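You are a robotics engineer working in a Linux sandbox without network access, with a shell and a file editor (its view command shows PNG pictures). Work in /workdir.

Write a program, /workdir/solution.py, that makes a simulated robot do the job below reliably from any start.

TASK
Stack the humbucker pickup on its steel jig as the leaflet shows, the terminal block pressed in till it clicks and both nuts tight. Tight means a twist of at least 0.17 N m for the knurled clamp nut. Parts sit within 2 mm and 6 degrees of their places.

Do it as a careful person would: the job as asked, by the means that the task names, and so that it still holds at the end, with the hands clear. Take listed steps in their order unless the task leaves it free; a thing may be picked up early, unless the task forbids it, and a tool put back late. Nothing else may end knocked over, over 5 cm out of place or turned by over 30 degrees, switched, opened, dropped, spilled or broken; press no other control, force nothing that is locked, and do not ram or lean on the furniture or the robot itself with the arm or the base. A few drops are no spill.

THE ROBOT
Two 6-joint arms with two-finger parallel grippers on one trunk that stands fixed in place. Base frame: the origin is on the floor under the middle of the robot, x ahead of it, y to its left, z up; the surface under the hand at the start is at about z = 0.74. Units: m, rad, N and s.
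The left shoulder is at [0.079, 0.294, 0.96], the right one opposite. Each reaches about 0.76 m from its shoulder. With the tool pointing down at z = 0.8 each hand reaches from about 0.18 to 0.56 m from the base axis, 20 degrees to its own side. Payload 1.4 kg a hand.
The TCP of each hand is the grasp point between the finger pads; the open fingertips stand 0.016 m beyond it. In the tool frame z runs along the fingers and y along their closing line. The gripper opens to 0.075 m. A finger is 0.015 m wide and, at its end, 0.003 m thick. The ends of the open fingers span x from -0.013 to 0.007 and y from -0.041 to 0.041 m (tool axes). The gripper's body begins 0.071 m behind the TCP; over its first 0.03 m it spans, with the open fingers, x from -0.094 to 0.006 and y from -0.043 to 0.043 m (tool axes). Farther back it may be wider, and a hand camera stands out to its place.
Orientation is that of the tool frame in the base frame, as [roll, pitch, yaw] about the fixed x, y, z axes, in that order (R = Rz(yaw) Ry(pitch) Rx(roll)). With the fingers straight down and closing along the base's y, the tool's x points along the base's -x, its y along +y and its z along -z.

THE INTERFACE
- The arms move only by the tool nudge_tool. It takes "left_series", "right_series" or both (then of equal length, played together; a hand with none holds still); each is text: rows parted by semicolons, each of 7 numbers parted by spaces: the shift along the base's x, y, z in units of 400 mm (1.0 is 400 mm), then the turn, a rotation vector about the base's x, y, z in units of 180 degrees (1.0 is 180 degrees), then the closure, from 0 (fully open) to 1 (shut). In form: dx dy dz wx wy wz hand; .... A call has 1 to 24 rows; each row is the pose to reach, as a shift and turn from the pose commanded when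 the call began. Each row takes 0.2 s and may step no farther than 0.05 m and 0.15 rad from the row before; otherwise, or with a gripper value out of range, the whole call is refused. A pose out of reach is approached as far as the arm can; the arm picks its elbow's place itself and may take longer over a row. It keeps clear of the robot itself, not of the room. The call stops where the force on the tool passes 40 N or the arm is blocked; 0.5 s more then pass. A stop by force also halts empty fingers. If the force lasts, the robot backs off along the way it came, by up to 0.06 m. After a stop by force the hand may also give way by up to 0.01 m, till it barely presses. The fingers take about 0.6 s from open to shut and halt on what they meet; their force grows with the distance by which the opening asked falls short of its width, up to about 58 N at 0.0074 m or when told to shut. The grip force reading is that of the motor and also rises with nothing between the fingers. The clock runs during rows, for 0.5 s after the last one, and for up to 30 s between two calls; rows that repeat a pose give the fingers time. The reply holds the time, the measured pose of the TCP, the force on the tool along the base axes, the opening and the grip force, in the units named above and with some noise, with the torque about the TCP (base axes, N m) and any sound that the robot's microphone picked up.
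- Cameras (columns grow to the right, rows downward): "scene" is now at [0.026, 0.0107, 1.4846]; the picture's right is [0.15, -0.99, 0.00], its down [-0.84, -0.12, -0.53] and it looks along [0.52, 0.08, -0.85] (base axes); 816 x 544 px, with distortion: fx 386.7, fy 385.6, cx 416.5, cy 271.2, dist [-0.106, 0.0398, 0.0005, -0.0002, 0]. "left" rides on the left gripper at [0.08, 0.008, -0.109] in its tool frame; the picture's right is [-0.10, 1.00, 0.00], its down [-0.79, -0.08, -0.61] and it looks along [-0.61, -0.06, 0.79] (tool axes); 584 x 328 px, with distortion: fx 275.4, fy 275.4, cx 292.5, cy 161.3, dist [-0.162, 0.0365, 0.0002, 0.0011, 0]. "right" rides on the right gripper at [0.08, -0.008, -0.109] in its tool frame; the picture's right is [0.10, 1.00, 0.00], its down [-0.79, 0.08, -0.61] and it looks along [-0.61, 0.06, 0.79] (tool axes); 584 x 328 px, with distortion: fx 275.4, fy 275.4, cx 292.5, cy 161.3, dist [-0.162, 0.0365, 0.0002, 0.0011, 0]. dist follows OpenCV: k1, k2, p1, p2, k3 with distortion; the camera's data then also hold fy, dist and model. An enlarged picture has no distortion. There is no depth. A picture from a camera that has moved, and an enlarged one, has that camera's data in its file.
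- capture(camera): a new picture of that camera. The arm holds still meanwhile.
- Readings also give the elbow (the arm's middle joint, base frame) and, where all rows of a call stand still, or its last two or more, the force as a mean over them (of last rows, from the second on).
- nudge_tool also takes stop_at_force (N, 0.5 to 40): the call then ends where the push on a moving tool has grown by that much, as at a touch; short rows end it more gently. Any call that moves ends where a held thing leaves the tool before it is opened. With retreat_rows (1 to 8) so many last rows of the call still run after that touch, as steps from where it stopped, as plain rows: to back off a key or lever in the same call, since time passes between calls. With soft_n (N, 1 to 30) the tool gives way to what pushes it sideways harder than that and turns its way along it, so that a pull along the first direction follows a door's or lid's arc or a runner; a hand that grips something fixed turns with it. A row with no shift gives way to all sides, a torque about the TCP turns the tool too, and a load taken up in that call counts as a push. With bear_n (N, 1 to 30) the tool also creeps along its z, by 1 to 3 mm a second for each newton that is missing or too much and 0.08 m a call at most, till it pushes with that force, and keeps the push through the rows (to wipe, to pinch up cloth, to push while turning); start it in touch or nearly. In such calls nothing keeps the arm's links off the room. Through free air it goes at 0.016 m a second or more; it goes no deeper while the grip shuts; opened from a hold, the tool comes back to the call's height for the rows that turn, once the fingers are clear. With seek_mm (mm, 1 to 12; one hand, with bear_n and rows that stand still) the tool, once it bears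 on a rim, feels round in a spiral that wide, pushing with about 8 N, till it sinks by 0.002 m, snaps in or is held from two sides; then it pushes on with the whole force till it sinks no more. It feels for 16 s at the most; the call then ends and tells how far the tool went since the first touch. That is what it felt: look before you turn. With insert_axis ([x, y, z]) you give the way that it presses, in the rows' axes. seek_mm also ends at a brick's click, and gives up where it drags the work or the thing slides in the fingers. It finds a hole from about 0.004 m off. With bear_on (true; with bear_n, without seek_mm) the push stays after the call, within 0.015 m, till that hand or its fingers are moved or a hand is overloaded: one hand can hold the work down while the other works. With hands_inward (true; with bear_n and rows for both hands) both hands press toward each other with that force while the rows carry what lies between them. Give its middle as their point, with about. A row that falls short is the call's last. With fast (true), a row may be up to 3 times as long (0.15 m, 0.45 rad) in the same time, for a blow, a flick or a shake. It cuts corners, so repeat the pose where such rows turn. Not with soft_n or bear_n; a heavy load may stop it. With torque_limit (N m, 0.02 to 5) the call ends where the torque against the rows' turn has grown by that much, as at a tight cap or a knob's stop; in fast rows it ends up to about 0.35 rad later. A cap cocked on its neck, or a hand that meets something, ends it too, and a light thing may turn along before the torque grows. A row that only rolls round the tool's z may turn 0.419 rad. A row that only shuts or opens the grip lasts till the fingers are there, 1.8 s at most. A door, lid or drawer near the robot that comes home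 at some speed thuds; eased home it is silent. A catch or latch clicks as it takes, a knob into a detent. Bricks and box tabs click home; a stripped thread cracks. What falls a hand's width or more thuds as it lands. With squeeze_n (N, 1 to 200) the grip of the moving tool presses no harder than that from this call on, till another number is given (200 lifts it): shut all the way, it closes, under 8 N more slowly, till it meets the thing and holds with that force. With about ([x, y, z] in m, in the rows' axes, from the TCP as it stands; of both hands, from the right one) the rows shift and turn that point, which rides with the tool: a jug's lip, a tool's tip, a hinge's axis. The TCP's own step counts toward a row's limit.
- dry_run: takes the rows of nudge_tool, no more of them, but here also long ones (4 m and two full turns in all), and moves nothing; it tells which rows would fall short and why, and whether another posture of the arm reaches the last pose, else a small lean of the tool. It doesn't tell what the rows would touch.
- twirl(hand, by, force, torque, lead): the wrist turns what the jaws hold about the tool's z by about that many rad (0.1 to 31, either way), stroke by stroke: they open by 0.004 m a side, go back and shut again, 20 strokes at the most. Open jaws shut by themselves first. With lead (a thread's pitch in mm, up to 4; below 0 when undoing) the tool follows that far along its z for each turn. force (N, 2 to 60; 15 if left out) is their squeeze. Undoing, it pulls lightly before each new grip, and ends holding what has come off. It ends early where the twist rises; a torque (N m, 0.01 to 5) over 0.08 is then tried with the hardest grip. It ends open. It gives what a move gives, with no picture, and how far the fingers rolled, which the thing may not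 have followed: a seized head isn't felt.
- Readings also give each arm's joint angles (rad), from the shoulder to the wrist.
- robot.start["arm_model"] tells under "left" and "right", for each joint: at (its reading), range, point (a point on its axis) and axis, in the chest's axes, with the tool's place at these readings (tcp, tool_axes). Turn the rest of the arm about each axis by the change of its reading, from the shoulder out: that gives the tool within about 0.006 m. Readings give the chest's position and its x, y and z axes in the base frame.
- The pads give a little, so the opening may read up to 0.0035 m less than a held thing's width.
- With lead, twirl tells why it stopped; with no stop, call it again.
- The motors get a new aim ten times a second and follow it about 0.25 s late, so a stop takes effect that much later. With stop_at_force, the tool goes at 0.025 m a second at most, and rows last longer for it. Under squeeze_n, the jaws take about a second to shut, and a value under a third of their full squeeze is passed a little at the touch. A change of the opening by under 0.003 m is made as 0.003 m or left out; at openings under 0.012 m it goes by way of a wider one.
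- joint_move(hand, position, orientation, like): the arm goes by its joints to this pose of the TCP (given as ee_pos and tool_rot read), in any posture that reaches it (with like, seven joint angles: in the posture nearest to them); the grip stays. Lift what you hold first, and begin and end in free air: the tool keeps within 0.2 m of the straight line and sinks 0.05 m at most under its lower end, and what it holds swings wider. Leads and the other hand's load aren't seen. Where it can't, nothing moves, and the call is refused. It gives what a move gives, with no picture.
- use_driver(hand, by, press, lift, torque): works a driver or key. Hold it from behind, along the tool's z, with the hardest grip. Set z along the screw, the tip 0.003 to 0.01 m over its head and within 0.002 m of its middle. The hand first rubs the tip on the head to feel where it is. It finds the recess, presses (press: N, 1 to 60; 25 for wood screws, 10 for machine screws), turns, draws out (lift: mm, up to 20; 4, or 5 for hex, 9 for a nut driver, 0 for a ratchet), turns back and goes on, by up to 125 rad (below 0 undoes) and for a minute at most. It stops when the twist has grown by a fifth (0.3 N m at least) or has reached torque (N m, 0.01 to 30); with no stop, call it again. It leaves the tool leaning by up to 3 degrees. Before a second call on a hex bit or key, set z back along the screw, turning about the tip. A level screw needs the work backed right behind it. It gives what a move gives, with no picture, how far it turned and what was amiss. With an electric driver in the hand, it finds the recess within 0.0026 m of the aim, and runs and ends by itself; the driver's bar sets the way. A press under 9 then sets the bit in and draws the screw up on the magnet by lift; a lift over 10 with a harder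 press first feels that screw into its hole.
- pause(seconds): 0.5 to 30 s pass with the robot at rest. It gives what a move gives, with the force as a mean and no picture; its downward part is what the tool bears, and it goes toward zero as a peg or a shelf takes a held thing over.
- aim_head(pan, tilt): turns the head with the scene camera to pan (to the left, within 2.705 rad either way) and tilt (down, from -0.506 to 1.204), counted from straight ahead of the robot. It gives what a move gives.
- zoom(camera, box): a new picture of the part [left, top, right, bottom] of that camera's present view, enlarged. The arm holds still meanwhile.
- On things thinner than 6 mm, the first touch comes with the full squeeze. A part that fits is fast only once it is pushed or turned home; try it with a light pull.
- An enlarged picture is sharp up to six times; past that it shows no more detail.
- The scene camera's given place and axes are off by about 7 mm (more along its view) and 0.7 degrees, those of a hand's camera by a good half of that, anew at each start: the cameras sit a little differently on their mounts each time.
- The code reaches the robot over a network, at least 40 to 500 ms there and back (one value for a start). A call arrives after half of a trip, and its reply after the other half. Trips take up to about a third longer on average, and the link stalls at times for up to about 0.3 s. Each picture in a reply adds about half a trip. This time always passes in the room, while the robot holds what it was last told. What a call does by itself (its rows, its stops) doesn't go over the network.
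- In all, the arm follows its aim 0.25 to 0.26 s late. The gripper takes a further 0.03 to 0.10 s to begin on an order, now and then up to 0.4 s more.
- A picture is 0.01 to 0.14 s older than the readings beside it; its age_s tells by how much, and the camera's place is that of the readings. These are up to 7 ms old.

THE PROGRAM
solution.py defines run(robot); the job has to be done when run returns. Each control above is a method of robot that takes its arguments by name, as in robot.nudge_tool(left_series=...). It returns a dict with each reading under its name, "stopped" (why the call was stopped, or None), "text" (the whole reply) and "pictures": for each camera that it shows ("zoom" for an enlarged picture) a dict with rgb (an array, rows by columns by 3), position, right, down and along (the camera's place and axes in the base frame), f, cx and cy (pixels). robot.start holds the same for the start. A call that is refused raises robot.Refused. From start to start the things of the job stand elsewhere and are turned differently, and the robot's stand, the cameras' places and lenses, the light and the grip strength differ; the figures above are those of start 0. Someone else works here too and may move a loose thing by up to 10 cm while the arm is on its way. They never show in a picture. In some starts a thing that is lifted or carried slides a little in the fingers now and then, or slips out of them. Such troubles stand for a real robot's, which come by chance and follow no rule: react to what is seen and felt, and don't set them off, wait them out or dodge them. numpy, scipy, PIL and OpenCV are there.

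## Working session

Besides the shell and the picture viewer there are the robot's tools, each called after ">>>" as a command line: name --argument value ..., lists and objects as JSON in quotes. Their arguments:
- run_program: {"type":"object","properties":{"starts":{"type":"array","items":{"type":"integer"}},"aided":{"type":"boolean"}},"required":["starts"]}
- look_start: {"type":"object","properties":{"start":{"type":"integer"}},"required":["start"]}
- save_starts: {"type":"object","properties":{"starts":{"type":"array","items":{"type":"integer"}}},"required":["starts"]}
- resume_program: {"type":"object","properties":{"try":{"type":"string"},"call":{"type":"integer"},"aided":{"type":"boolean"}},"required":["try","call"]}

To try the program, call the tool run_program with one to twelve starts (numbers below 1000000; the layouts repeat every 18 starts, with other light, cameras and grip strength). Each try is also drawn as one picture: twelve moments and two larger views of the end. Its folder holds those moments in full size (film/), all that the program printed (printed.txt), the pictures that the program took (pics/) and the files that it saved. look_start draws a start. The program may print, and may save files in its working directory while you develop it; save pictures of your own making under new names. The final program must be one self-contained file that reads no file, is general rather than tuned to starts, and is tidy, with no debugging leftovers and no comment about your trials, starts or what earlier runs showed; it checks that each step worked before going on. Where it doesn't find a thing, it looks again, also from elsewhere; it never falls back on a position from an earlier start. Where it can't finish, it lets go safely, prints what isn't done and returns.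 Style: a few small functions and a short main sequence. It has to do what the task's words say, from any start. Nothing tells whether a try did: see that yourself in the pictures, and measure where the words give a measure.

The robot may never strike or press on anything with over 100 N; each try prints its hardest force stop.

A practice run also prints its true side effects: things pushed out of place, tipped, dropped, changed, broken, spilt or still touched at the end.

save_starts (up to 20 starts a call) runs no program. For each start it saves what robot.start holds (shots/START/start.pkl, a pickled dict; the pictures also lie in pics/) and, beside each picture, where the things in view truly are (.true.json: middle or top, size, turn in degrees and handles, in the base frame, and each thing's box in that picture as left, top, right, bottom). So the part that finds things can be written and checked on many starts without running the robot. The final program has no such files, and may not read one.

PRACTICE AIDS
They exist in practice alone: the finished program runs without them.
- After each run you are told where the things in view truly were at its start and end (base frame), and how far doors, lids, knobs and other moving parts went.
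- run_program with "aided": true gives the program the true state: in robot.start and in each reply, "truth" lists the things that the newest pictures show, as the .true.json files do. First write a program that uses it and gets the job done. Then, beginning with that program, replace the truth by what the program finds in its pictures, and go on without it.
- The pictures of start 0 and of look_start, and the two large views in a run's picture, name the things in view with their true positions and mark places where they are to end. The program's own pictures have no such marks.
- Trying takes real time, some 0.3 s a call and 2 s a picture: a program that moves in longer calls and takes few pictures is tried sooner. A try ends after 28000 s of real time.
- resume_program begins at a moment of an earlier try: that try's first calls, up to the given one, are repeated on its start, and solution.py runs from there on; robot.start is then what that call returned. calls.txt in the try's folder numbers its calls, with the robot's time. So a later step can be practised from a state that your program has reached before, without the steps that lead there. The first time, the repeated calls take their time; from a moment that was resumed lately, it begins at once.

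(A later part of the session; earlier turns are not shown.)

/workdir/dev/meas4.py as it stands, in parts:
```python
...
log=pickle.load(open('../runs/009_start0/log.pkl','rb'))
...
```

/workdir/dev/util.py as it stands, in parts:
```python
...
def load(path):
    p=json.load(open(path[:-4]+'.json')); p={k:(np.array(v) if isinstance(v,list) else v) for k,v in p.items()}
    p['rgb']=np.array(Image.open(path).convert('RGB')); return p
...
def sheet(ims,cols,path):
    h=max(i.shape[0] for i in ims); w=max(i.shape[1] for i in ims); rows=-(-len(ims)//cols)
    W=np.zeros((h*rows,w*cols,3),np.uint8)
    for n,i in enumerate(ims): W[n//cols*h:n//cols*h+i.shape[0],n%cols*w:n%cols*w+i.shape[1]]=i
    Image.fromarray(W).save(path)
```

```bash
cd /workdir; ls; ls dev; ls runs | head -80
```

```text
dev
pics
runs
shots
solution.py
start0
d007.pkl
exp_base.py
meas.py
meas2.py
meas3.py
meas4.py
p1_geom.py
p2_parts.py
p3_vision.py
p4_arm.py
util.py
w0.pkl
x1.py
001_start0
003_start0
004_start0
004_start1
004_start2
005_start10
005_start11
005_start12
005_start13
005_start14
005_start3
005_start4
005_start5
005_start6
005_start7
005_start8
005_start9
006_start15
006_start16
006_start17
007_start0
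008_start0
009_start0
010_start0
```

```bash
cd /workdir/dev; cat p1_geom.py p2_parts.py
```

```text
"""Stacks the humbucker pickup on its jig. Lengths are in mm, angles in rad, poses are 4 x 4 matrices."""
import cv2
import numpy as np
from scipy.spatial import ConvexHull
from scipy.spatial.transform import Rotation

DEG = np.pi / 180
X, Y, Z = np.eye(3)


# ---------------------------------------------------------------- geometry

def pose(at=(0, 0, 0), turn=(0, 0, 0)):
    """The pose at a point, turned by a rotation vector."""
    T = np.eye(4)
    T[:3, :3] = cv2.Rodrigues(np.array(turn, float))[0]
    T[:3, 3] = at
    return T


def frame(at, x, y, z):
    T = np.eye(4)
    T[:3] = np.column_stack([x, y, z, at])
    return T


def inv(T):
    return np.linalg.inv(T)


def apply(T, points):
    return np.asarray(points, float) @ T[:3, :3].T + T[:3, 3]


def turn_of(T):
    return Rotation.from_matrix(T[:3, :3]).as_rotvec()


def about(point, turn):
    return pose(point, turn) @ pose(-np.asarray(point, float))


def norm(v):
    return np.linalg.norm(v, axis=-1)


def unit(v):
    return v / np.maximum(norm(v), 1e-9)[..., None]


def ring(r, z, x=0, y=0, n=32):
    a = np.arange(n) * 2 * np.pi / n
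    return np.column_stack([x + r * np.cos(a), y + r * np.sin(a), np.full(n, z)])


def rod(r, z0, z1, x=0, y=0, n=32):
    return np.vstack([ring(r, z0, x, y, n), ring(r, z1, x, y, n)])


def slab(length, width, z0, z1, x=0, y=0, corner=0):
    return np.vstack([rod(corner, z0, z1, x + i * (length / 2 - corner), y + j * (width / 2 - corner), 16 if corner else 1)
                      for i in (-1, 1) for j in (-1, 1)])


def hole(r, z, x=0, y=0, facing=1):
    """A rim on a face that looks up (or down), as its corners and the face's normal."""
    return ring(r, z, x, y, 24), facing * Z


class Shape:
    """Convex solids and rims, with points along all their edges."""

    def __init__(self, solids, rims=(), step=1.5):
        self.solids, self.planes, edges = solids, [], []
        for corners in solids:
            hull = ConvexHull(corners)
            self.planes.append(np.unique(hull.equations.round(5), axis=0))
            normals = hull.equations[:, :3]
            for i, others in enumerate(hull.neighbors):
                for k, j in enumerate(others):
                    if i < j and normals[i] @ normals[j] < 0.9999:
                        edges.append((*corners[np.delete(hull.simplices[i], k)], normals[i], normals[j]))
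        for corners, normal in rims:
            edges += [(a, b, normal, normal) for a, b in zip(corners, np.roll(corners, 1, 0))]
        rows = []
        for a, b, n1, n2 in edges:
            n = max(1, round(norm(b - a) / step))
            rows += [(a + (b - a) * (i + 0.5) / n, unit(b - a), n1, n2, [norm(b - a) / n] * 3) for i in range(n)]
        self.points, self.tangents, self.n1, self.n2, lengths = np.array(rows).transpose(1, 0, 2)
        self.lengths = lengths[:, 0]
        bend = (self.n1 * self.n2).sum(1)
        self.smooth = (bend > 0.85) & (bend < 0.9999)
        self.corners = np.vstack(solids)
        self.middle = (self.corners.min(0) + self.corners.max(0)) / 2
        self.radius = norm(self.corners - self.middle).max()

    def facing(self, eye):
        """Which edge points face an eye: creases, rims and the outline of round sides."""
        a, b = (((eye - self.points) * n).sum(1) > 0 for n in (self.n1, self.n2))
        return (a | b) & ~(self.smooth & a & b)

    def hides(self, points, eye, margin=-0.2):
        """Which points lie behind the solids, these being grown by the margin."""
        rays = eye - points
        t = np.clip(((self.middle - points) * rays).sum(1) / (rays * rays).sum(1), 0, 1)
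        near = np.flatnonzero(norm(points + t[:, None] * rays - self.middle) < self.radius + 3)
        hidden = np.zeros(len(points), bool)
        for planes in self.planes if len(near) else ():
            height = points[near] @ planes[:, :3].T + planes[:, 3] - margin
            rate = rays[near] @ planes[:, :3].T + 1e-9
            enter = np.where(rate < 0, -height / rate, 0).max(1).clip(0)
            leave = np.where(rate > 0, -height / rate, 1).min(1)
            hidden[near] |= leave > enter
        return hidden

    def distance(self, points):
        """How far points lie outside the solids, at least."""
        return np.min([(points @ p[:, :3].T + p[:, 3]).max(-1) for p in self.planes], axis=0)


class Body:
    def __init__(self, kind, T, shape=None):
        self.kind, self.T, self.shape = kind, T, shape or SHAPES[kind]

    @property
    def middle(self):
        return apply(self.T, self.shape.middle)

    def at(self, T):
        return Body(self.kind, T, self.shape)


# ---------------------------------------------------------------- the things of the job

TWO, FOUR = (-1, 1), (-1.5, -0.5, 0.5, 1.5)
TABLE, MAT = 740.0, 751.0
POST, PIN, ROW, PITCH, SOCKET = 66, 42, 13, 19, -39     # where the posts, pins, coils, poles and the socket are


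def chamfered(r, z0, z1, x=0, y=0, edge=1.0, n=32):
    return np.vstack([ring(r - edge, z0, x, y, n), rod(r, z0 + edge, z1 - edge, x, y, n), ring(r - edge, z1, x, y, n)])


def through(r, z0, z1, x=0, y=0):
    return [hole(r, z1, x, y), hole(r, z0, x, y, -1)]


def finger(side):
    levels = [[(x, side * y, z) for x in (-5 - 1.05 * (16 - z), 6) for y in (0, thick)]
              for z, thick in ((16, 2.2), (-10, 7), (-66, 27))]
    return Shape([np.array(levels[0] + levels[1]), np.array(levels[1] + levels[2])])


SHAPES = {
    "board": Shape([slab(636, 250, -11, -1), slab(630, 244, -1, 0)], step=3),
    "tray": Shape([slab(161.6, 81.4, 0, 6)], [hole(5.5, 6, i * 42, j * 22.6) for i in FOUR for j in TWO]),
    "holder": Shape([slab(30, 30, 0, 8)], [hole(7, 8)]),
    "jig": Shape([slab(180, 100, 0, 12)] + [chamfered(2.5, 11, 50, i * POST, n=16) for i in TWO]),
    "plate": Shape([slab(154, 58, 0, 2), slab(28, 19, 0, 2, 0, -38.5), slab(19, 10, 2, 8, 0, SOCKET)]
                   + [rod(1.75, 2, 15.5, i * PIN, j * ROW, 16) for i in TWO for j in TWO],
                   [hole(3.25, 2, i * POST) for i in TWO] + [(slab(14, 4, 8, 8, 0, SOCKET)[[0, 2, 6, 4]], Z)]),
    "block": Shape([slab(17, 12, 0, 15)] + [slab(2, 2, -6, 0, i * 5) for i in (-1, 0, 1)],
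                   [hole(1.8, 15, i * 5) for i in (-1, 0, 1)], step=1),
    "coil": Shape([slab(96, 24, z, z + 1.5, corner=5.5) for z in (0, 14.5)] + [slab(93, 21, 1.5, 14.5, corner=4.5)],
                  sum([through(5.1, 0, 16, i * PITCH) for i in FOUR] + [through(2.35, 0, 16, i * PIN) for i in TWO], [])),
    "pole": Shape([chamfered(4.6, 0, 23)], step=1),
    "cover": Shape([slab(104, 58, 0, 19.2), slab(152, 20, 0, 2.5)],
                   [hole(5.8, 19.2, i * PITCH, j * ROW) for i in FOUR for j in TWO] + [hole(3.35, 2.5, i * POST) for i in TWO]),
    "sleeve": Shape([rod(7, 0, 20)], through(3.1, 0, 20), step=1),
    "nut": Shape([rod(12.4, 0, 12)], through(2.75, 0, 12)),
}
FINGERS = {side: finger(side) for side in TWO}


def fingers(T, opening):
    return [Body("finger", T @ pose([0, side * opening / 2, 0]), FINGERS[side]) for side in TWO]
```

```bash
cd /workdir/dev; cat p3_vision.py p4_arm.py x1.py util.py meas.py
```

```text
# ---------------------------------------------------------------- fitting shapes to pictures

class View:
    """An enlarged picture, its camera's pose and its colour gradients."""

    def __init__(self, picture, T):
        self.T, self.rgb, self.f = T, picture["rgb"], picture["f"]
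        self.centre = np.array([picture["cx"], picture["cy"]])
        self.size = np.array(self.rgb.shape[1::-1])
        self.tone = cv2.GaussianBlur(np.log(self.rgb.astype(np.float32) + 25), (0, 0), 1.0)
        self.gx = cv2.Sobel(self.tone, -1, 1, 0, scale=1 / 8)
        self.gy = cv2.Sobel(self.tone, -1, 0, 1, scale=1 / 8)
        self.grain = max(0.002, float(np.percentile(norm(self.gx[::4, ::4]), 35)))

    @property
    def eye(self):
        return self.T[:3, 3]

    def project(self, points):
        c = (points - self.eye) @ self.T[:3, :3]
        return c[..., :2] / np.maximum(c[..., 2:], 1) * self.f + self.centre

    def ray(self, pixels):
        flat = (np.asarray(pixels) - self.centre) / self.f
        return np.concatenate([flat, np.ones_like(flat[..., :1])], -1) @ self.T[:3, :3].T

    def on_level(self, pixels, z):
        ray = self.ray(pixels)
        return self.eye + ray * ((z - self.eye[2]) / ray[..., 2:])

    def shows(self, pixels, border=3):
        return ((pixels > border) & (pixels < self.size - 1 - border)).all(-1)

    def sample(self, image, pixels):
        flat = pixels.astype(np.float32).reshape(len(pixels), -1, 2)
        return cv2.remap(image, flat, None, cv2.INTER_LINEAR).reshape(*pixels.shape[:-1], -1)

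    def contrast(self, pixels, normals):
        """How strongly an edge with these normals shows at these pixels."""
        gx, gy = self.sample(self.gx, pixels), self.sample(self.gy, pixels)
        nx, ny = normals[..., :1], normals[..., 1:]
        return (norm(gx * nx + gy * ny) - 0.8 * norm(gx * ny - gy * nx)).clip(0)

    def belief(self, contrast):
        return contrast ** 2 / (contrast ** 2 + (3 * self.grain) ** 2 + 0.008 ** 2)


def camera_pose(picture):
    T = frame(1000 * np.array(picture["position"]), picture["right"], picture["down"], picture["along"])
    return pose(T[:3, 3], turn_of(T))


def outline(view, bodies, others=(), most=700):
    """The bodies' edge points that the view should show, with their pixels and normals in the picture."""
    points, tangents, lengths = [], [], []
    for body in bodies:
        seen = body.shape.facing(apply(inv(body.T), view.eye))
        points.append(apply(body.T, body.shape.points[seen]))
        tangents.append(body.shape.tangents[seen] @ body.T[:3, :3].T)
        lengths.append(body.shape.lengths[seen])
    points, tangents, lengths = np.vstack(points), np.vstack(tangents), np.concatenate(lengths)
    pixels = view.project(points)
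    along = view.project(points + tangents) - pixels
    spans = np.cumsum(norm(along) * lengths * view.shows(pixels))
    keep = np.flatnonzero(np.diff(spans // max(2.5, spans[-1] / most), prepend=0))
    for body in [*bodies, *others]:
        to_body = inv(body.T)
        margin = 0.4 if body.kind == "finger" and body not in bodies else -0.2
        keep = keep[~body.shape.hides(apply(to_body, points[keep]), apply(to_body, view.eye), margin)]
    return points[keep], pixels[keep], unit(along[keep])[:, ::-1] * [1, -1]


def support(view, pixels, normals):
    """For each edge point, how well the picture bears it out, from 0 to 1."""
    if not len(pixels):
        return np.zeros(0)
    line = pixels[:, None] + np.arange(-3, 4)[:, None] * normals[:, None]
    contrast = view.contrast(line, normals[:, None])
    top = contrast[:, 2:5].max(1)
    return view.belief(top) * (top >= 0.9 * contrast.max(1))


def best_shift(view, pixels, normals, reach):
    """The shift in the picture, within the reach, that lays the edge points best on edges."""
    few = slice(None, None, max(1, len(pixels) // 160))
    shift = np.zeros(2)
    for span, step in ((reach, max(2, reach / 14)), (max(2, reach / 14), max(1, reach / 42))):
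        side = np.arange(-span, span + 0.01, step)
        shifts = shift + np.stack(np.meshgrid(side, side), -1).reshape(-1, 2)
        score = view.belief(view.contrast(pixels[few, None] + shifts, normals[few, None])).mean(0)
        shift = shifts[np.argmax(score * (1 - 0.12 * (norm(shifts) / reach) ** 2))]
    return shift


def edge_offsets(view, pixels, normals, reach):
    """Along each normal, the edges that the picture has: their offsets and how much each is to be believed."""
    steps = np.arange(-reach - 1, reach + 2.0)
    c = view.contrast(pixels[:, None] + steps[:, None] * normals[:, None], normals[:, None])
    a, b, c = c[:, :-2], c[:, 1:-1], c[:, 2:]
    offsets = steps[1:-1] + np.clip(0.5 * (a - c) / (a - 2 * b + c - 1e-9), -0.5, 0.5)
    return offsets, ((b > a) & (b >= c)) * view.belief(b) * (b / (b.max(1, keepdims=True) + 1e-9)) ** 0.5


def fit(views, bodies, others, pivot, spread, search=0, reaches=(9, 5, 3)):
    """Moves the bodies as one till their edges meet those in the views.

    The spread tells how far they may be off along and about the pivot's axes, the search how many mm sideways
    they are first looked for. Returns the motion and the share of the edges that were found."""
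    spread, change, share = np.array(spread, float), np.zeros(6), 0.0
    for turn, reach in enumerate(reaches):
        moved = pivot @ pose(change[:3], change[3:])
        now = [b.at(moved @ inv(pivot) @ b.T) for b in bodies]
        rows = []
        for view in views:
            points, pixels, normals = outline(view, now, others)
            if len(points) < 8:
                continue
            nudges = [moved @ pose(d[:3], d[3:]) @ inv(moved) for d in np.eye(6) * 1e-3]
            slopes = np.stack([((view.project(apply(n, points)) - pixels) * normals).sum(1) for n in nudges], 1) * 1e3
            shift = np.zeros(2)
            if search and turn == 0:
                shift = best_shift(view, pixels, normals, search * view.f / np.median(norm(points - view.eye)))
            offsets, beliefs = edge_offsets(view, pixels + shift, normals, reach)
            rows.append((slopes, offsets + (normals @ shift)[:, None], beliefs, normals @ shift))
        if not rows:
            return np.eye(4), 0.0
        slopes, offsets, beliefs, guess = (np.concatenate(part) for part in zip(*rows))
        index = np.arange(len(slopes))
        for width in np.geomspace(0.7 * reach, 0.3 * reach, 4):
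            weights = beliefs * np.exp(-0.5 * ((offsets - guess[:, None]) / width) ** 2)
            pick = weights.argmax(1)
            weighted = slopes.T * weights[index, pick] / (width ** 2 * max(1, len(slopes) / 150))
            step = np.linalg.solve(weighted @ slopes + np.diag(spread ** -2.0),
                                   weighted @ offsets[index, pick] - change / spread ** 2)
            guess = slopes @ step
        change += step
        share = float(((beliefs > 0.3) & (np.abs(offsets - guess[:, None]) < 1.5)).any(1).mean())
    return pivot @ pose(change[:3], change[3:]) @ inv(pivot), share


# ---------------------------------------------------------------- the arms

UPPER, FORE, WRIST, TOOL, ELBOW_SET = 264.0, 252.3, 74.1, np.array([44.5, 0, 166.0]), 0.24
LOW = np.array([-2.0, -1.53, ELBOW_SET, -1.535, -1.535, -2.06])
HIGH = np.array([2.0, 2.05, 3.05, 1.535, 1.535, 2.06])
OPEN = 75.0


def joints(base, T):
    """Joint angles for tool poses (any leading axes), and how far they stay from their limits."""
    R = T[..., :3, :3]
    wrist = T[..., :3, 3] - R @ TOOL - base
    swing = np.arctan2(wrist[..., 1], wrist[..., 0])
    c, s = np.cos(swing)[..., None], np.sin(swing)[..., None]
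    out, across = c * R[..., 0, :] + s * R[..., 1, :], c * R[..., 1, :] - s * R[..., 0, :]
    pitch = np.arctan2(out[..., 2], R[..., 2, 2]) % (2 * np.pi)
    r, z = norm(wrist[..., :2]) - 20 - WRIST * np.sin(pitch), wrist[..., 2] - WRIST * np.cos(pitch)
    stretch = (r * r + z * z - UPPER ** 2 - FORE ** 2) / (2 * UPPER * FORE)
    bend = np.arccos(stretch.clip(-1, 1))
    shoulder = np.arctan2(r, z) - np.arctan2(FORE * np.sin(bend), UPPER + FORE * np.cos(bend))
    q = np.stack([swing, shoulder, bend + ELBOW_SET, pitch - shoulder - bend - ELBOW_SET,
                  -np.arcsin(across[..., 2].clip(-1, 1)), np.arctan2(across[..., 0], across[..., 1])], -1)
    return q, np.minimum(q - LOW, HIGH - q).min(-1) - (stretch - 1).clip(0)


def tool_pose(base, q):
    T = pose(base, q[0] * Z) @ pose(20 * X, q[1] * Y) @ pose(UPPER * Z, (q[2] - ELBOW_SET) * Y)
    return T @ pose(FORE * Z, (q[3] + ELBOW_SET) * Y) @ pose(WRIST * Z, q[4] * X) @ pose(turn=q[5] * Z) @ pose(TOOL)


def offset(a, b):
    """The shift and the turn, in the base's axes, that lead from one pose to another."""
    return np.r_[b[:3, 3] - a[:3, 3], turn_of(b @ inv(a))]


def shifted(T, by):
    by = np.r_[by, np.zeros(6 - len(by))]
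    return pose(by[:3]) @ about(T[:3, 3], by[3:]) @ T


class Camera:
    def __init__(self, robot, name):
        self.robot, self.name = robot, name
        self.calibrate(robot.start["pictures"][name])

    def calibrate(self, picture):
        self.size = np.array(picture["rgb"].shape[1::-1])
        self.lens = np.array([[picture["f"], 0, picture["cx"]], [0, picture.get("fy", picture["f"]), picture["cy"]], [0, 0, 1]])
        self.dist = np.array(picture.get("dist", np.zeros(5)), float)

    def zoom(self, T, points):
        """A picture, as much enlarged as still shows these points, of the camera at pose T."""
        seen = apply(inv(T), points)
        seen[:, 2] = np.maximum(seen[:, 2], norm(seen[:, :2]) / 1.6)
        pixels = cv2.projectPoints(seen, np.zeros(3), np.zeros(3), self.lens, self.dist)[0][:, 0].clip(0, self.size)
        half = self.size / 2 * np.clip((np.ptp(pixels, axis=0) / self.size).max(), 1 / 6, 1)
        middle = np.clip((pixels.min(0) + pixels.max(0)) / 2, half, self.size - half)
        box = np.r_[middle - half, middle + half].round().astype(int).tolist()
        return View(self.robot.zoom(camera=self.name, box=box)["pictures"]["zoom"], T)

import pickle
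W0=pickle.load(open('/workdir/dev/w0.pkl','rb')) if 0 else %s
def run(robot):
    np.set_printoptions(suppress=True,precision=1,linewidth=220)
    B=[Body({'square':'holder'}.get(k,k),np.array(T)) for k,T in W0]
    st={'r':robot.start}; side='left'; base=np.array([60,300,960.])
    def read(): 
        r=st['r']; T=np.eye(4); T[:3,:3]=Rotation.from_euler('xyz',r[side+'_tool_rot']).as_matrix(); T[:3,3]=np.array(r[side+'_ee_pos'])*1000; return T
    def rows(R,g=0,**k): st['r']=robot.nudge_tool(**{side+'_series':';'.join(' '.join(f'{v:.6f}' for v in [*(np.array(d[:3])/400),*(np.array(d[3:])/np.pi),g]) for d in R)},**k)
    def go(T,g=0):
        d=offset(read(),T); n=int(max(1,np.ceil(norm(d[:3])/35),np.ceil(norm(d[3:])/.13))); rows([d*(i+1)/n for i in range(n)],g)
    cam=Camera(robot,side); mount=inv(read())@camera_pose(robot.start['pictures'][side])
    print(joints(base,read())[0].tolist(),robot.start['left_joint angles'])
    tool=lambda p,az,t: pose(p,az*DEG*Z)@pose(turn=(180-t)*DEG*Y)
    go(tool([330,270,900],0,0)); tips=[]
    for w in (75,50,30,20,12,0):
        rows([np.zeros(6)]*2,1-w/75); o=st['r']['left_gripper_width']*1000
        v=cam.zoom(mount,np.array([[6,s*(o/2+12),z] for s in TWO for z in(26,-20)])); tips.append((o,dict(rgb=v.rgb,f=v.f,cx=v.centre[0],cy=v.centre[1]),mount))
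    pickle.dump(tips,open('tips.pkl','wb'))
    G=tool([470,270,805],0,15); go(G); go(G)
    E=[np.array([-3,-1,0,0,-2.4*DEG,0])]
    def see(first=False):
        T=shifted(read(),E[0]); v=cam.zoom(T@mount,apply(T,[[0,-70,50],[0,70,50]]))
        for s in ((8,2) if first else (2,)):
            M,sh=fit([v],B,fingers(T,75),T,[3,3,3,.02,.02,.02],s); T=inv(M)@T; v.T=T@mount
        E[0]=offset(read(),T); return T
    T0=see(True); R0=read()
    rng=np.random.default_rng(1)
    q0=joints(base,R0)[0]
    def jd(dq): return offset(tool_pose(base,q0),tool_pose(base,q0+dq))
    pats={'plain':[np.zeros(6)],
      'spiral':[np.r_[a*np.cos(i*2.2),a*np.sin(i*2.2),a*np.cos(i*2.2+1),0,0,0] for i,a in enumerate(np.linspace(4,0,12))],
      'joint':[jd((-1)**i*a*np.array([1,1,-1.5,1.5,1.5,2])) for i,a in enumerate(np.linspace(.012,0,12))],
      'jointslow':[jd((-1)**(i//2)*a*np.array([1,1,-1.5,1.5,1.5,2])) for i,a in enumerate(np.repeat(np.linspace(.009,0,10),2))],
      'hold':[np.zeros(6)]*12}
    cmd=np.zeros(6)
    for name,pat in pats.items():
        out=[]
        for i in range(7):
            tgt=np.r_[rng.uniform(-2.5,2.5,3),0,0,0]
            rows([tgt-cmd+p for p in pat]); cmd=tgt
            e=offset(T0,see())-cmd; r=offset(R0,read())-cmd; out.append(np.r_[e[:3],e[3:]/DEG,r[:3]])
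        out=np.array(out); print(name,'mean',out.mean(0),'sd',out.std(0).round(2).tolist(),'true-read sd',(out[:,:3]-out[:,6:]).std(0).round(2).tolist())
import json,glob,pickle,numpy as np,cv2
from PIL import Image
def load(path):
    p=json.load(open(path[:-4]+'.json')); p={k:(np.array(v) if isinstance(v,list) else v) for k,v in p.items()}
    p['rgb']=np.array(Image.open(path).convert('RGB')); return p
def survey(s):
    d=[g for g in glob.glob(f'/workdir/runs/00[4-6]_start{s}')][0]
    return d,[load(f) for f in sorted(glob.glob(d+'/pics/*zoom.png'))]
def truth(s):
    d,_=survey(s); T={}
    for l in pickle.load(open(d+'/truth.pkl','rb')):
        for t in l or []: T[(t['name'],tuple(t['centre']))]=t
    return list(T.values())
def proj(p,X):
    c=(np.asarray(X,float)-p['position'])@np.array([p['right'],p['down'],p['along']]).T
    return c[...,:2]/c[...,2:]*p['f']+[p['cx'],p['cy']]
def ortho(ps,x0,x1,y0,y1,z,res):
    xs=np.arange(x1,x0,-res); ys=np.arange(y1,y0,-res)
    X=np.stack([*np.meshgrid(xs,ys,indexing='ij'),np.full((len(xs),len(ys)),z)],-1)
    out=np.zeros(X.shape,np.uint8); best=np.zeros(X.shape[:2])
    for p in ps:
        uv=proj(p,X).astype(np.float32); h,w=p['rgb'].shape[:2]
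        m=np.minimum(np.minimum(uv[...,0],w-1-uv[...,0]),np.minimum(uv[...,1],h-1-uv[...,1]))
        im=cv2.remap(p['rgb'],uv[...,0],uv[...,1],cv2.INTER_LINEAR); k=m>best; out[k]=im[k]; best[k]=m[k]
    return out
def sheet(ims,cols,path):
    h=max(i.shape[0] for i in ims); w=max(i.shape[1] for i in ims); rows=-(-len(ims)//cols)
    W=np.zeros((h*rows,w*cols,3),np.uint8)
    for n,i in enumerate(ims): W[n//cols*h:n//cols*h+i.shape[0],n%cols*w:n%cols*w+i.shape[1]]=i
    Image.fromarray(W).save(path)
from util import *
exec(open('p1_geom.py').read()); exec(open('p3_vision.py').read())
D=dict(jh=12,px=66,pr=2.5,pw=58,pt=2,tw=28,sl=19,sw=10,sh=8,sy=39,ol=14,ow=4,nx=42,ny=14,nr=1.75,hr=3.5,
 cf=1.5,cc=6,cw=21,cl=93,chr=5.2,cp=19,cnr=2.4, vl=104,vh=19.5,ew=20,eh=2.5,vr=6,er=3.5, polr=4.6,polh=23,polc=1,slr=3.1,nur=2.75,nuR=12.5,
 tl=17,tt=12,th=15,tp=6,tq=2,ts=5, yl=160,yw=80,yh=6,yr=5.5,ypx=42,ypy=45,ql=30,qh=8,qr=7,bl=630,bw=245,bi=3)
D.update(bl=636,bw=250,bi=3,yl=161.6,yw=81.4,yh=6,ypy=45.2,qh=8,jh=12,ny=13,hr=3.25,chr=5.1,vh=19.2,vr=5.8,er=3.35,cc=5.5)
def shapes(D,only=None):
    g=type('g',(),D); two=(-1,1); four=(-1.5,-.5,.5,1.5)
    S=dict(
    jig=lambda:Shape([slab(180,100,0,g.jh)]+[np.vstack([rod(g.pr,g.jh,49,i*g.px),ring(g.pr-1,50,i*g.px)]) for i in two]),
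    plate=lambda:Shape([slab(154,g.pw,0,g.pt),slab(g.tw,77-g.pw,0,g.pt,0,-38.5),slab(g.sl,g.sw,g.pt,g.sh,0,-g.sy)]+[rod(g.nr,g.pt,15.5,i*g.nx,j*g.ny,16) for i in two for j in two],
        [hole(g.hr,g.pt,i*g.px) for i in two]+[(slab(g.ol,g.ow,g.sh,g.sh,0,-g.sy)[[0,2,6,4]],Z)]),
    coil=lambda:Shape([slab(96,24,0,g.cf,corner=g.cc),slab(96,24,16-g.cf,16,corner=g.cc),slab(g.cl,g.cw,g.cf,16-g.cf,corner=g.cc-1)],[hole(g.chr,16,i*g.cp) for i in four]+[hole(g.cnr,16,i*g.nx) for i in two]),
    cover=lambda:Shape([slab(g.vl,58,0,g.vh),slab(152,g.ew,0,g.eh)],[hole(g.vr,g.vh,i*g.cp,j*g.ny) for i in four for j in two]+[hole(g.er,g.eh,i*g.px) for i in two]),
    pole=lambda:Shape([np.vstack([ring(g.polr-g.polc,0),rod(g.polr,g.polc,g.polh-g.polc),ring(g.polr-g.polc,g.polh)])]),
    sleeve=lambda:Shape([rod(7,0,20)],[hole(g.slr,20)]),
    nut=lambda:Shape([rod(g.nuR,0,12)],[hole(g.nur,12)]),
    block=lambda:Shape([slab(g.tl,g.tt,0,g.th)]+[slab(g.tq,g.tq,-g.tp,0,i*g.ts) for i in (-1,0,1)],[hole(1.8,g.th,i*g.ts) for i in (-1,0,1)],1),
    tray=lambda:Shape([slab(g.yl,g.yw,0,g.yh)],[hole(g.yr,g.yh,i*g.ypx,j*g.ypy/2) for i in four for j in two]),
    square=lambda:Shape([slab(g.ql,g.ql,0,g.qh)],[hole(g.qr,g.qh)]),
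    board=lambda:Shape([slab(g.bl,g.bw,-11,-1),slab(g.bl-2*g.bi,g.bw-2*g.bi,-1,0)],step=3))
    return {k:v() for k,v in S.items() if only is None or k in only}
SHAPES=shapes(D)
def view(p):
    if 'dist' in p:
        K=np.array([[p['f'],0,p['cx']],[0,p['fy'],p['cy']],[0,0,1]]); K2=K.copy(); K2[1,1]=p['f']
        p={**p,'rgb':cv2.undistort(p['rgb'],K,np.array(p['dist'],float),None,K2)}
    return View(p,camera_pose(p))
def toolpose(r,side): 
    T=np.eye(4); T[:3,:3]=Rotation.from_euler('xyz',r[side+'_tool_rot']).as_matrix(); T[:3,3]=np.array(r[side+'_ee_pos'])*1000; return T
def finger(sg):
    pts=[(x,sg*y,z) for z,x0,x1,t in((16,-5,7,2.6),(-2,-19,7,6),(-71,-72,7,24)) for x in(x0,x1) for y in(0,t)]
    return Shape([np.array(pts,float)])
FING={1:finger(1),-1:finger(-1)}
def fingers(T,w): return [Body('finger',T@pose([0,s*w/2,0]),FING[s]) for s in(-1,1)]
def locate(v,B,T,w,search=30):
    best=None; T0=v.T.copy(); F=inv(T0)@T
    for ang in np.arange(-6,6.1,2):
        v.T=T0@pose(turn=[0,0,ang*DEG])
        for srch in(search,4):
            M,sh=fit([v],B,fingers(v.T@F,w),v.T@F,[8,8,8,.06,.06,.06],srch,(9,6,4,3)); v.T=inv(M)@v.T
        if best is None or sh>best[0]: best=sh,v.T
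    v.T=best[1]; return best[0],v.T@F
def draw(v,bodies,others=(),k=1,im=None):
    im=cv2.resize(v.rgb,None,fx=k,fy=k,interpolation=cv2.INTER_CUBIC) if im is None else im
    P,uv,n=outline(v,bodies,others,most=3000); s=support(v,uv,n)
    for (u,w),q in zip(uv,s): cv2.circle(im,(int(((u+.5)*k-.5)*16),int(((w+.5)*k-.5)*16)),8,(0,255,0) if q>.3 else (255,0,255),-1,cv2.LINE_AA,4)
    return im
def world(s):
    T=truth(s); B=[]
    pl=[t for t in T if 'plate' in t['name']][0]['centre']; x0=round(pl[0]*1000-426,-1); y0=round(pl[1]*1000-220,-1)
    for t in T:
        k={'jig':'jig','plate':'plate','coil':'coil','cover':'cover','piece':'pole','sleeve':'sleeve','nut':'nut'}[t['name'].split()[-1]]
        if t['tilt']: continue
        c=np.array(t['centre'])*1000; P=pose([c[0],c[1],round(t['foot_top_z'][0]*1000)],[0,0,t['yaw']*DEG])
        if k=='plate': P=P@pose([0,9.5,0])
        B.append(Body(k,P))
    for k,x,y in(('board',518.7,0),('tray',441.8,-212.8),('square',595.6,120.3)): B.append(Body(k,pose([x+x0,y+y0,751],[0,0,-90*DEG])))
    return B
def calib(vs,B):
    S=[b for b in B if b.kind in('jig','plate','cover')]; piv=pose([500,S[0].T[1,3],760])
    for srch,sp in((25,[15,15,5,.01,.01,.01]),(3,[15,15,15,.02,.02,.02]),(0,[15,15,15,.02,.02,.02])):
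        M,sh=fit(vs,S,[],piv,sp,srch)
        for v in vs: v.T=inv(M)@v.T
    return sh
if __name__=='__main__':
    import time
    d,ps=survey(0); vs=[view(p) for p in ps]; B=world(0); t=time.time(); print(calib(vs,B),time.time()-t)
    sheet([draw(vs[i],B) for i in (0,2,3,1)],2,'/tmp/a.png')
```

```bash
cd /workdir/dev; rm -f /tmp/a.png; time python meas.py; cat meas3.py | head -40; cat meas4.py | head -40; python - <<'E'
import pickle
L=pickle.load(open('/workdir/runs/009_start0/log.pkl','rb'))
print(type(L),len(L))
for l in L[:3]:
    print(type(l), [type(x) for x in l] if not isinstance(l,dict) else l.keys())
E
ls /workdir/runs/009_start0/pics | head -80
```

```text
0.8983395459166384 0.327772855758667
from meas import *
log=pickle.load(open('../runs/007_start0/log.pkl','rb'))
B=world(0); d,ps=survey(0); vs=[view(p) for p in ps]; calib(vs,B)
for b in B:
    if b.kind in('coil','cover','pole','nut','sleeve'): M,sh=fit(vs,[b],[c for c in B if c is not b],b.T,[1,1,.05,1e-4,1e-4,.02],2); b.T=M@b.T
pickle.dump([(b.kind,b.T) for b in B],open('w0.pkl','wb'))
ims=[];data=[]
np.set_printoptions(suppress=True,precision=1,linewidth=200)
for l in log:
    if l[0]=='move': last=l[2]
    if l[0]=='pic' and l[1]=='left':
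        v=view(l[3]); T=toolpose(last,'left'); sh,Tt=locate(v,B,T,75)
        E=inv(T)@Tt; q=np.array(last['left_joint angles'])[[0,1,3,4,5,6]]
        print(f'{sh:.2f} q',q/DEG,'base d',Tt[:3,3]-T[:3,3],turn_of(Tt@inv(T))/DEG,'tool',E[:3,3],turn_of(E)/DEG)
        ims.append(draw(v,B+fingers(Tt,75))); data.append((q,T,Tt,sh))
pickle.dump(data,open('d007.pkl','wb'))
sheet([ims[i] for i in(1,4,8,11)],2,'/tmp/a.png')

print([l[2] for l in log if l[0]=='pic'][0])
from meas import *
np.set_printoptions(suppress=True,precision=1,linewidth=200)
log=pickle.load(open('../runs/009_start0/log.pkl','rb'))
P=[]
for l in log:
    if l[0]=='move': last=l[2]
    else: P.append((l[1],l[3],last))
F=dict(x1=6.,xa=-5.,ta=2.6,zk=-2.,tk=6.,xb=-72.,tb=24.,gap=0.,x2=6.,z0=16.)
def mk(F):
    g=type('g',(),F); xk=g.xa+(g.xb-g.xa)*(g.z0-g.zk)/(g.z0+71); x1k=g.x1+(g.x2-g.x1)*(g.z0-g.zk)/(g.z0+71)
    L=[(g.z0,g.xa,g.x1,g.ta),(g.zk,xk,x1k,g.tk),(-71,g.xb,g.x2,g.tb)]
    for s in(-1,1): FING[s]=Shape([np.array([(x,s*(y+g.gap),z) for z,x0,x1,t in L[i:i+2] for x in(x0,x1) for y in(0,t)],float) for i in(0,1)])
mk(F)
# own views
own=[(view(p),toolpose(r,c),r[c+'_gripper_width']*1000) for c,p,r in P if c=='left' and 'dist' not in p][:3]
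side=[(view(p),toolpose(r,'left'),r['left_gripper_width']*1000,toolpose(r,'right')) for c,p,r in P if c=='right' and 'dist' not in p][:4]
print([o[2] for o in own])
from scipy.optimize import minimize
def sc(v,B,o=()):
    P_,uv,n=outline(v,B,o); return np.sqrt(v.contrast(uv,n)).sum()/max(len(uv),1)
off=np.zeros(3)
def ownscore(off): return np.mean([sc(v,fingers(T@pose(off),w)) for v,T,w in own])
def fitown():
    global off
    ds=[]
    for v,T,w in own:
        M,sh=fit([v],fingers(T@pose(off),w),[],T@pose(off),[3,3,3,1e-4,1e-4,1e-4],4); ds.append((inv(T)@M@T@pose(off))[:3,3])
    print('own',np.array(ds).ravel()); off=np.mean(ds,0); off=minimize(lambda o:-ownscore(o),off,method='Nelder-Mead',options=dict(maxfev=60,initial_simplex=off+np.vstack([np.zeros(3),np.eye(3)*.5]))).x
def fitside(srch):
    for i,(v,T,w,Tr) in enumerate(side):
        M,sh=fit([v],fingers(T,w),fingers(Tr,75),T,[4,3,4,.03,.03,.03],srch); side[i]=(v,M@T,w,Tr)
fitside(15); fitown()
for it in range(3):
    for n in F:
        if n in('x1','z0'): continue
        vals=F[n]+np.arange(-4,5)*(1.5 if n in('xb','zk','tb') else .3); s=[]
        for x in vals:
            mk({**F,n:x}); s.append(ownscore(off)+np.mean([sc(v,fingers(T,w),fingers(Tr,75)) for v,T,w,Tr in side]))
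        F[n]=float(vals[np.argmax(s)]); mk(F)
    fitside(2); fitown(); print({k:round(v,1) for k,v in F.items()},off)
<class 'list'> 72
<class 'tuple'> [<class 'str'>, <class 'list'>, <class 'dict'>]
<class 'tuple'> [<class 'str'>, <class 'list'>, <class 'dict'>]
<class 'tuple'> [<class 'str'>, <class 'list'>, <class 'dict'>]
000_left.json
000_left.png
000_right.json
000_right.png
000_scene.json
000_scene.png
006_right.json
006_right.png
007_zoom.json
007_zoom.png
012_right.json
012_right.png
013_zoom.json
013_zoom.png
014_zoom.json
014_zoom.png
016_right.json
016_right.png
017_zoom.json
017_zoom.png
018_zoom.json
018_zoom.png
023_right.json
023_right.png
024_zoom.json
024_zoom.png
025_zoom.json
025_zoom.png
031_left.json
031_left.png
032_zoom.json
032_zoom.png
037_left.json
037_left.png
038_zoom.json
038_zoom.png
043_left.json
043_left.png
044_zoom.json
044_zoom.png
049_left.json
049_left.png
050_zoom.json
050_zoom.png
055_left.json
055_left.png
056_zoom.json
056_zoom.png
060_left.json
060_left.png
061_zoom.json
061_zoom.png
066_left.json
066_left.png
067_zoom.json
067_zoom.png
072_left.json
072_left.png
073_zoom.json
073_zoom.png
079_right.json
079_right.png
080_zoom.json
080_zoom.png
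084_right.json
084_right.png
085_zoom.json
085_zoom.png
real	0m2.760s
user	0m2.540s
sys	0m0.261s
```

View /tmp/a.png

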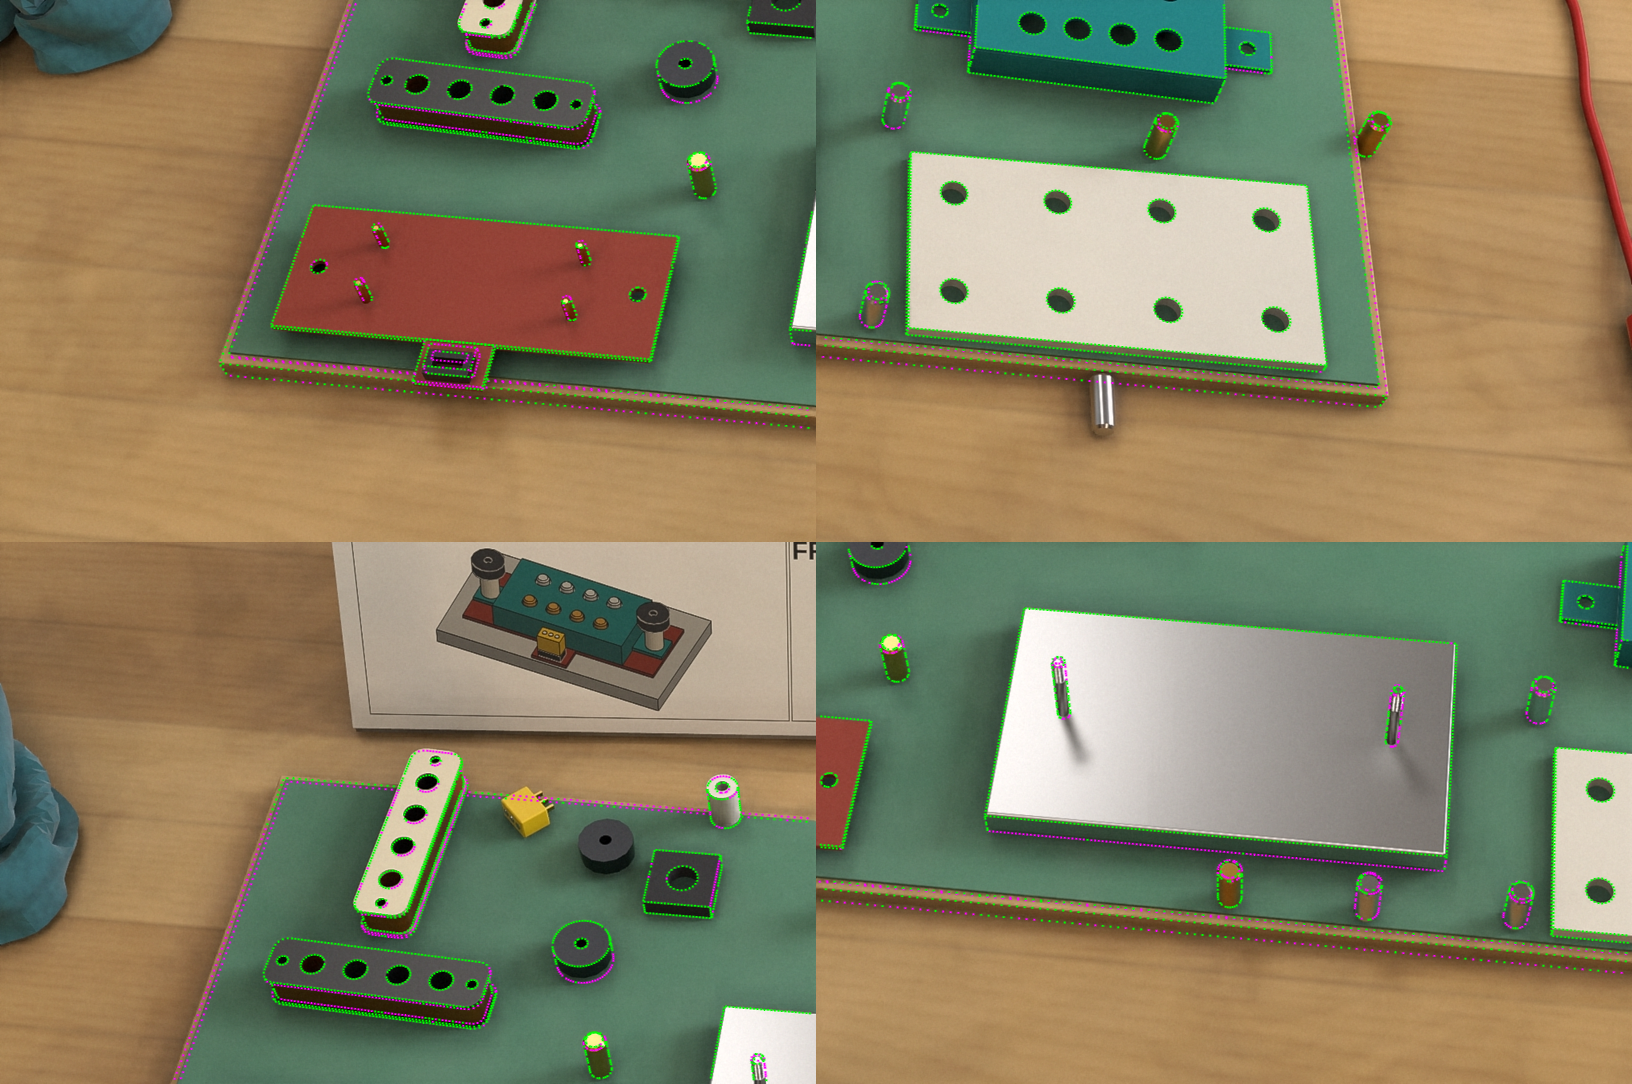

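```bash
cd /workdir/dev; rm -f /tmp/a.png; python - <<'E'
from util import *
ims=[cv2.resize(load(f'/workdir/runs/009_start0/pics/{n:03d}_zoom.png')['rgb'],None,fx=1.0,fy=1.0)[::-1,::-1] for n in (32,38,44,50,56,61,67,73,80,85,13,24)]
sheet(ims,3,'/tmp/a.png')
E
```

```text
(no output)
```

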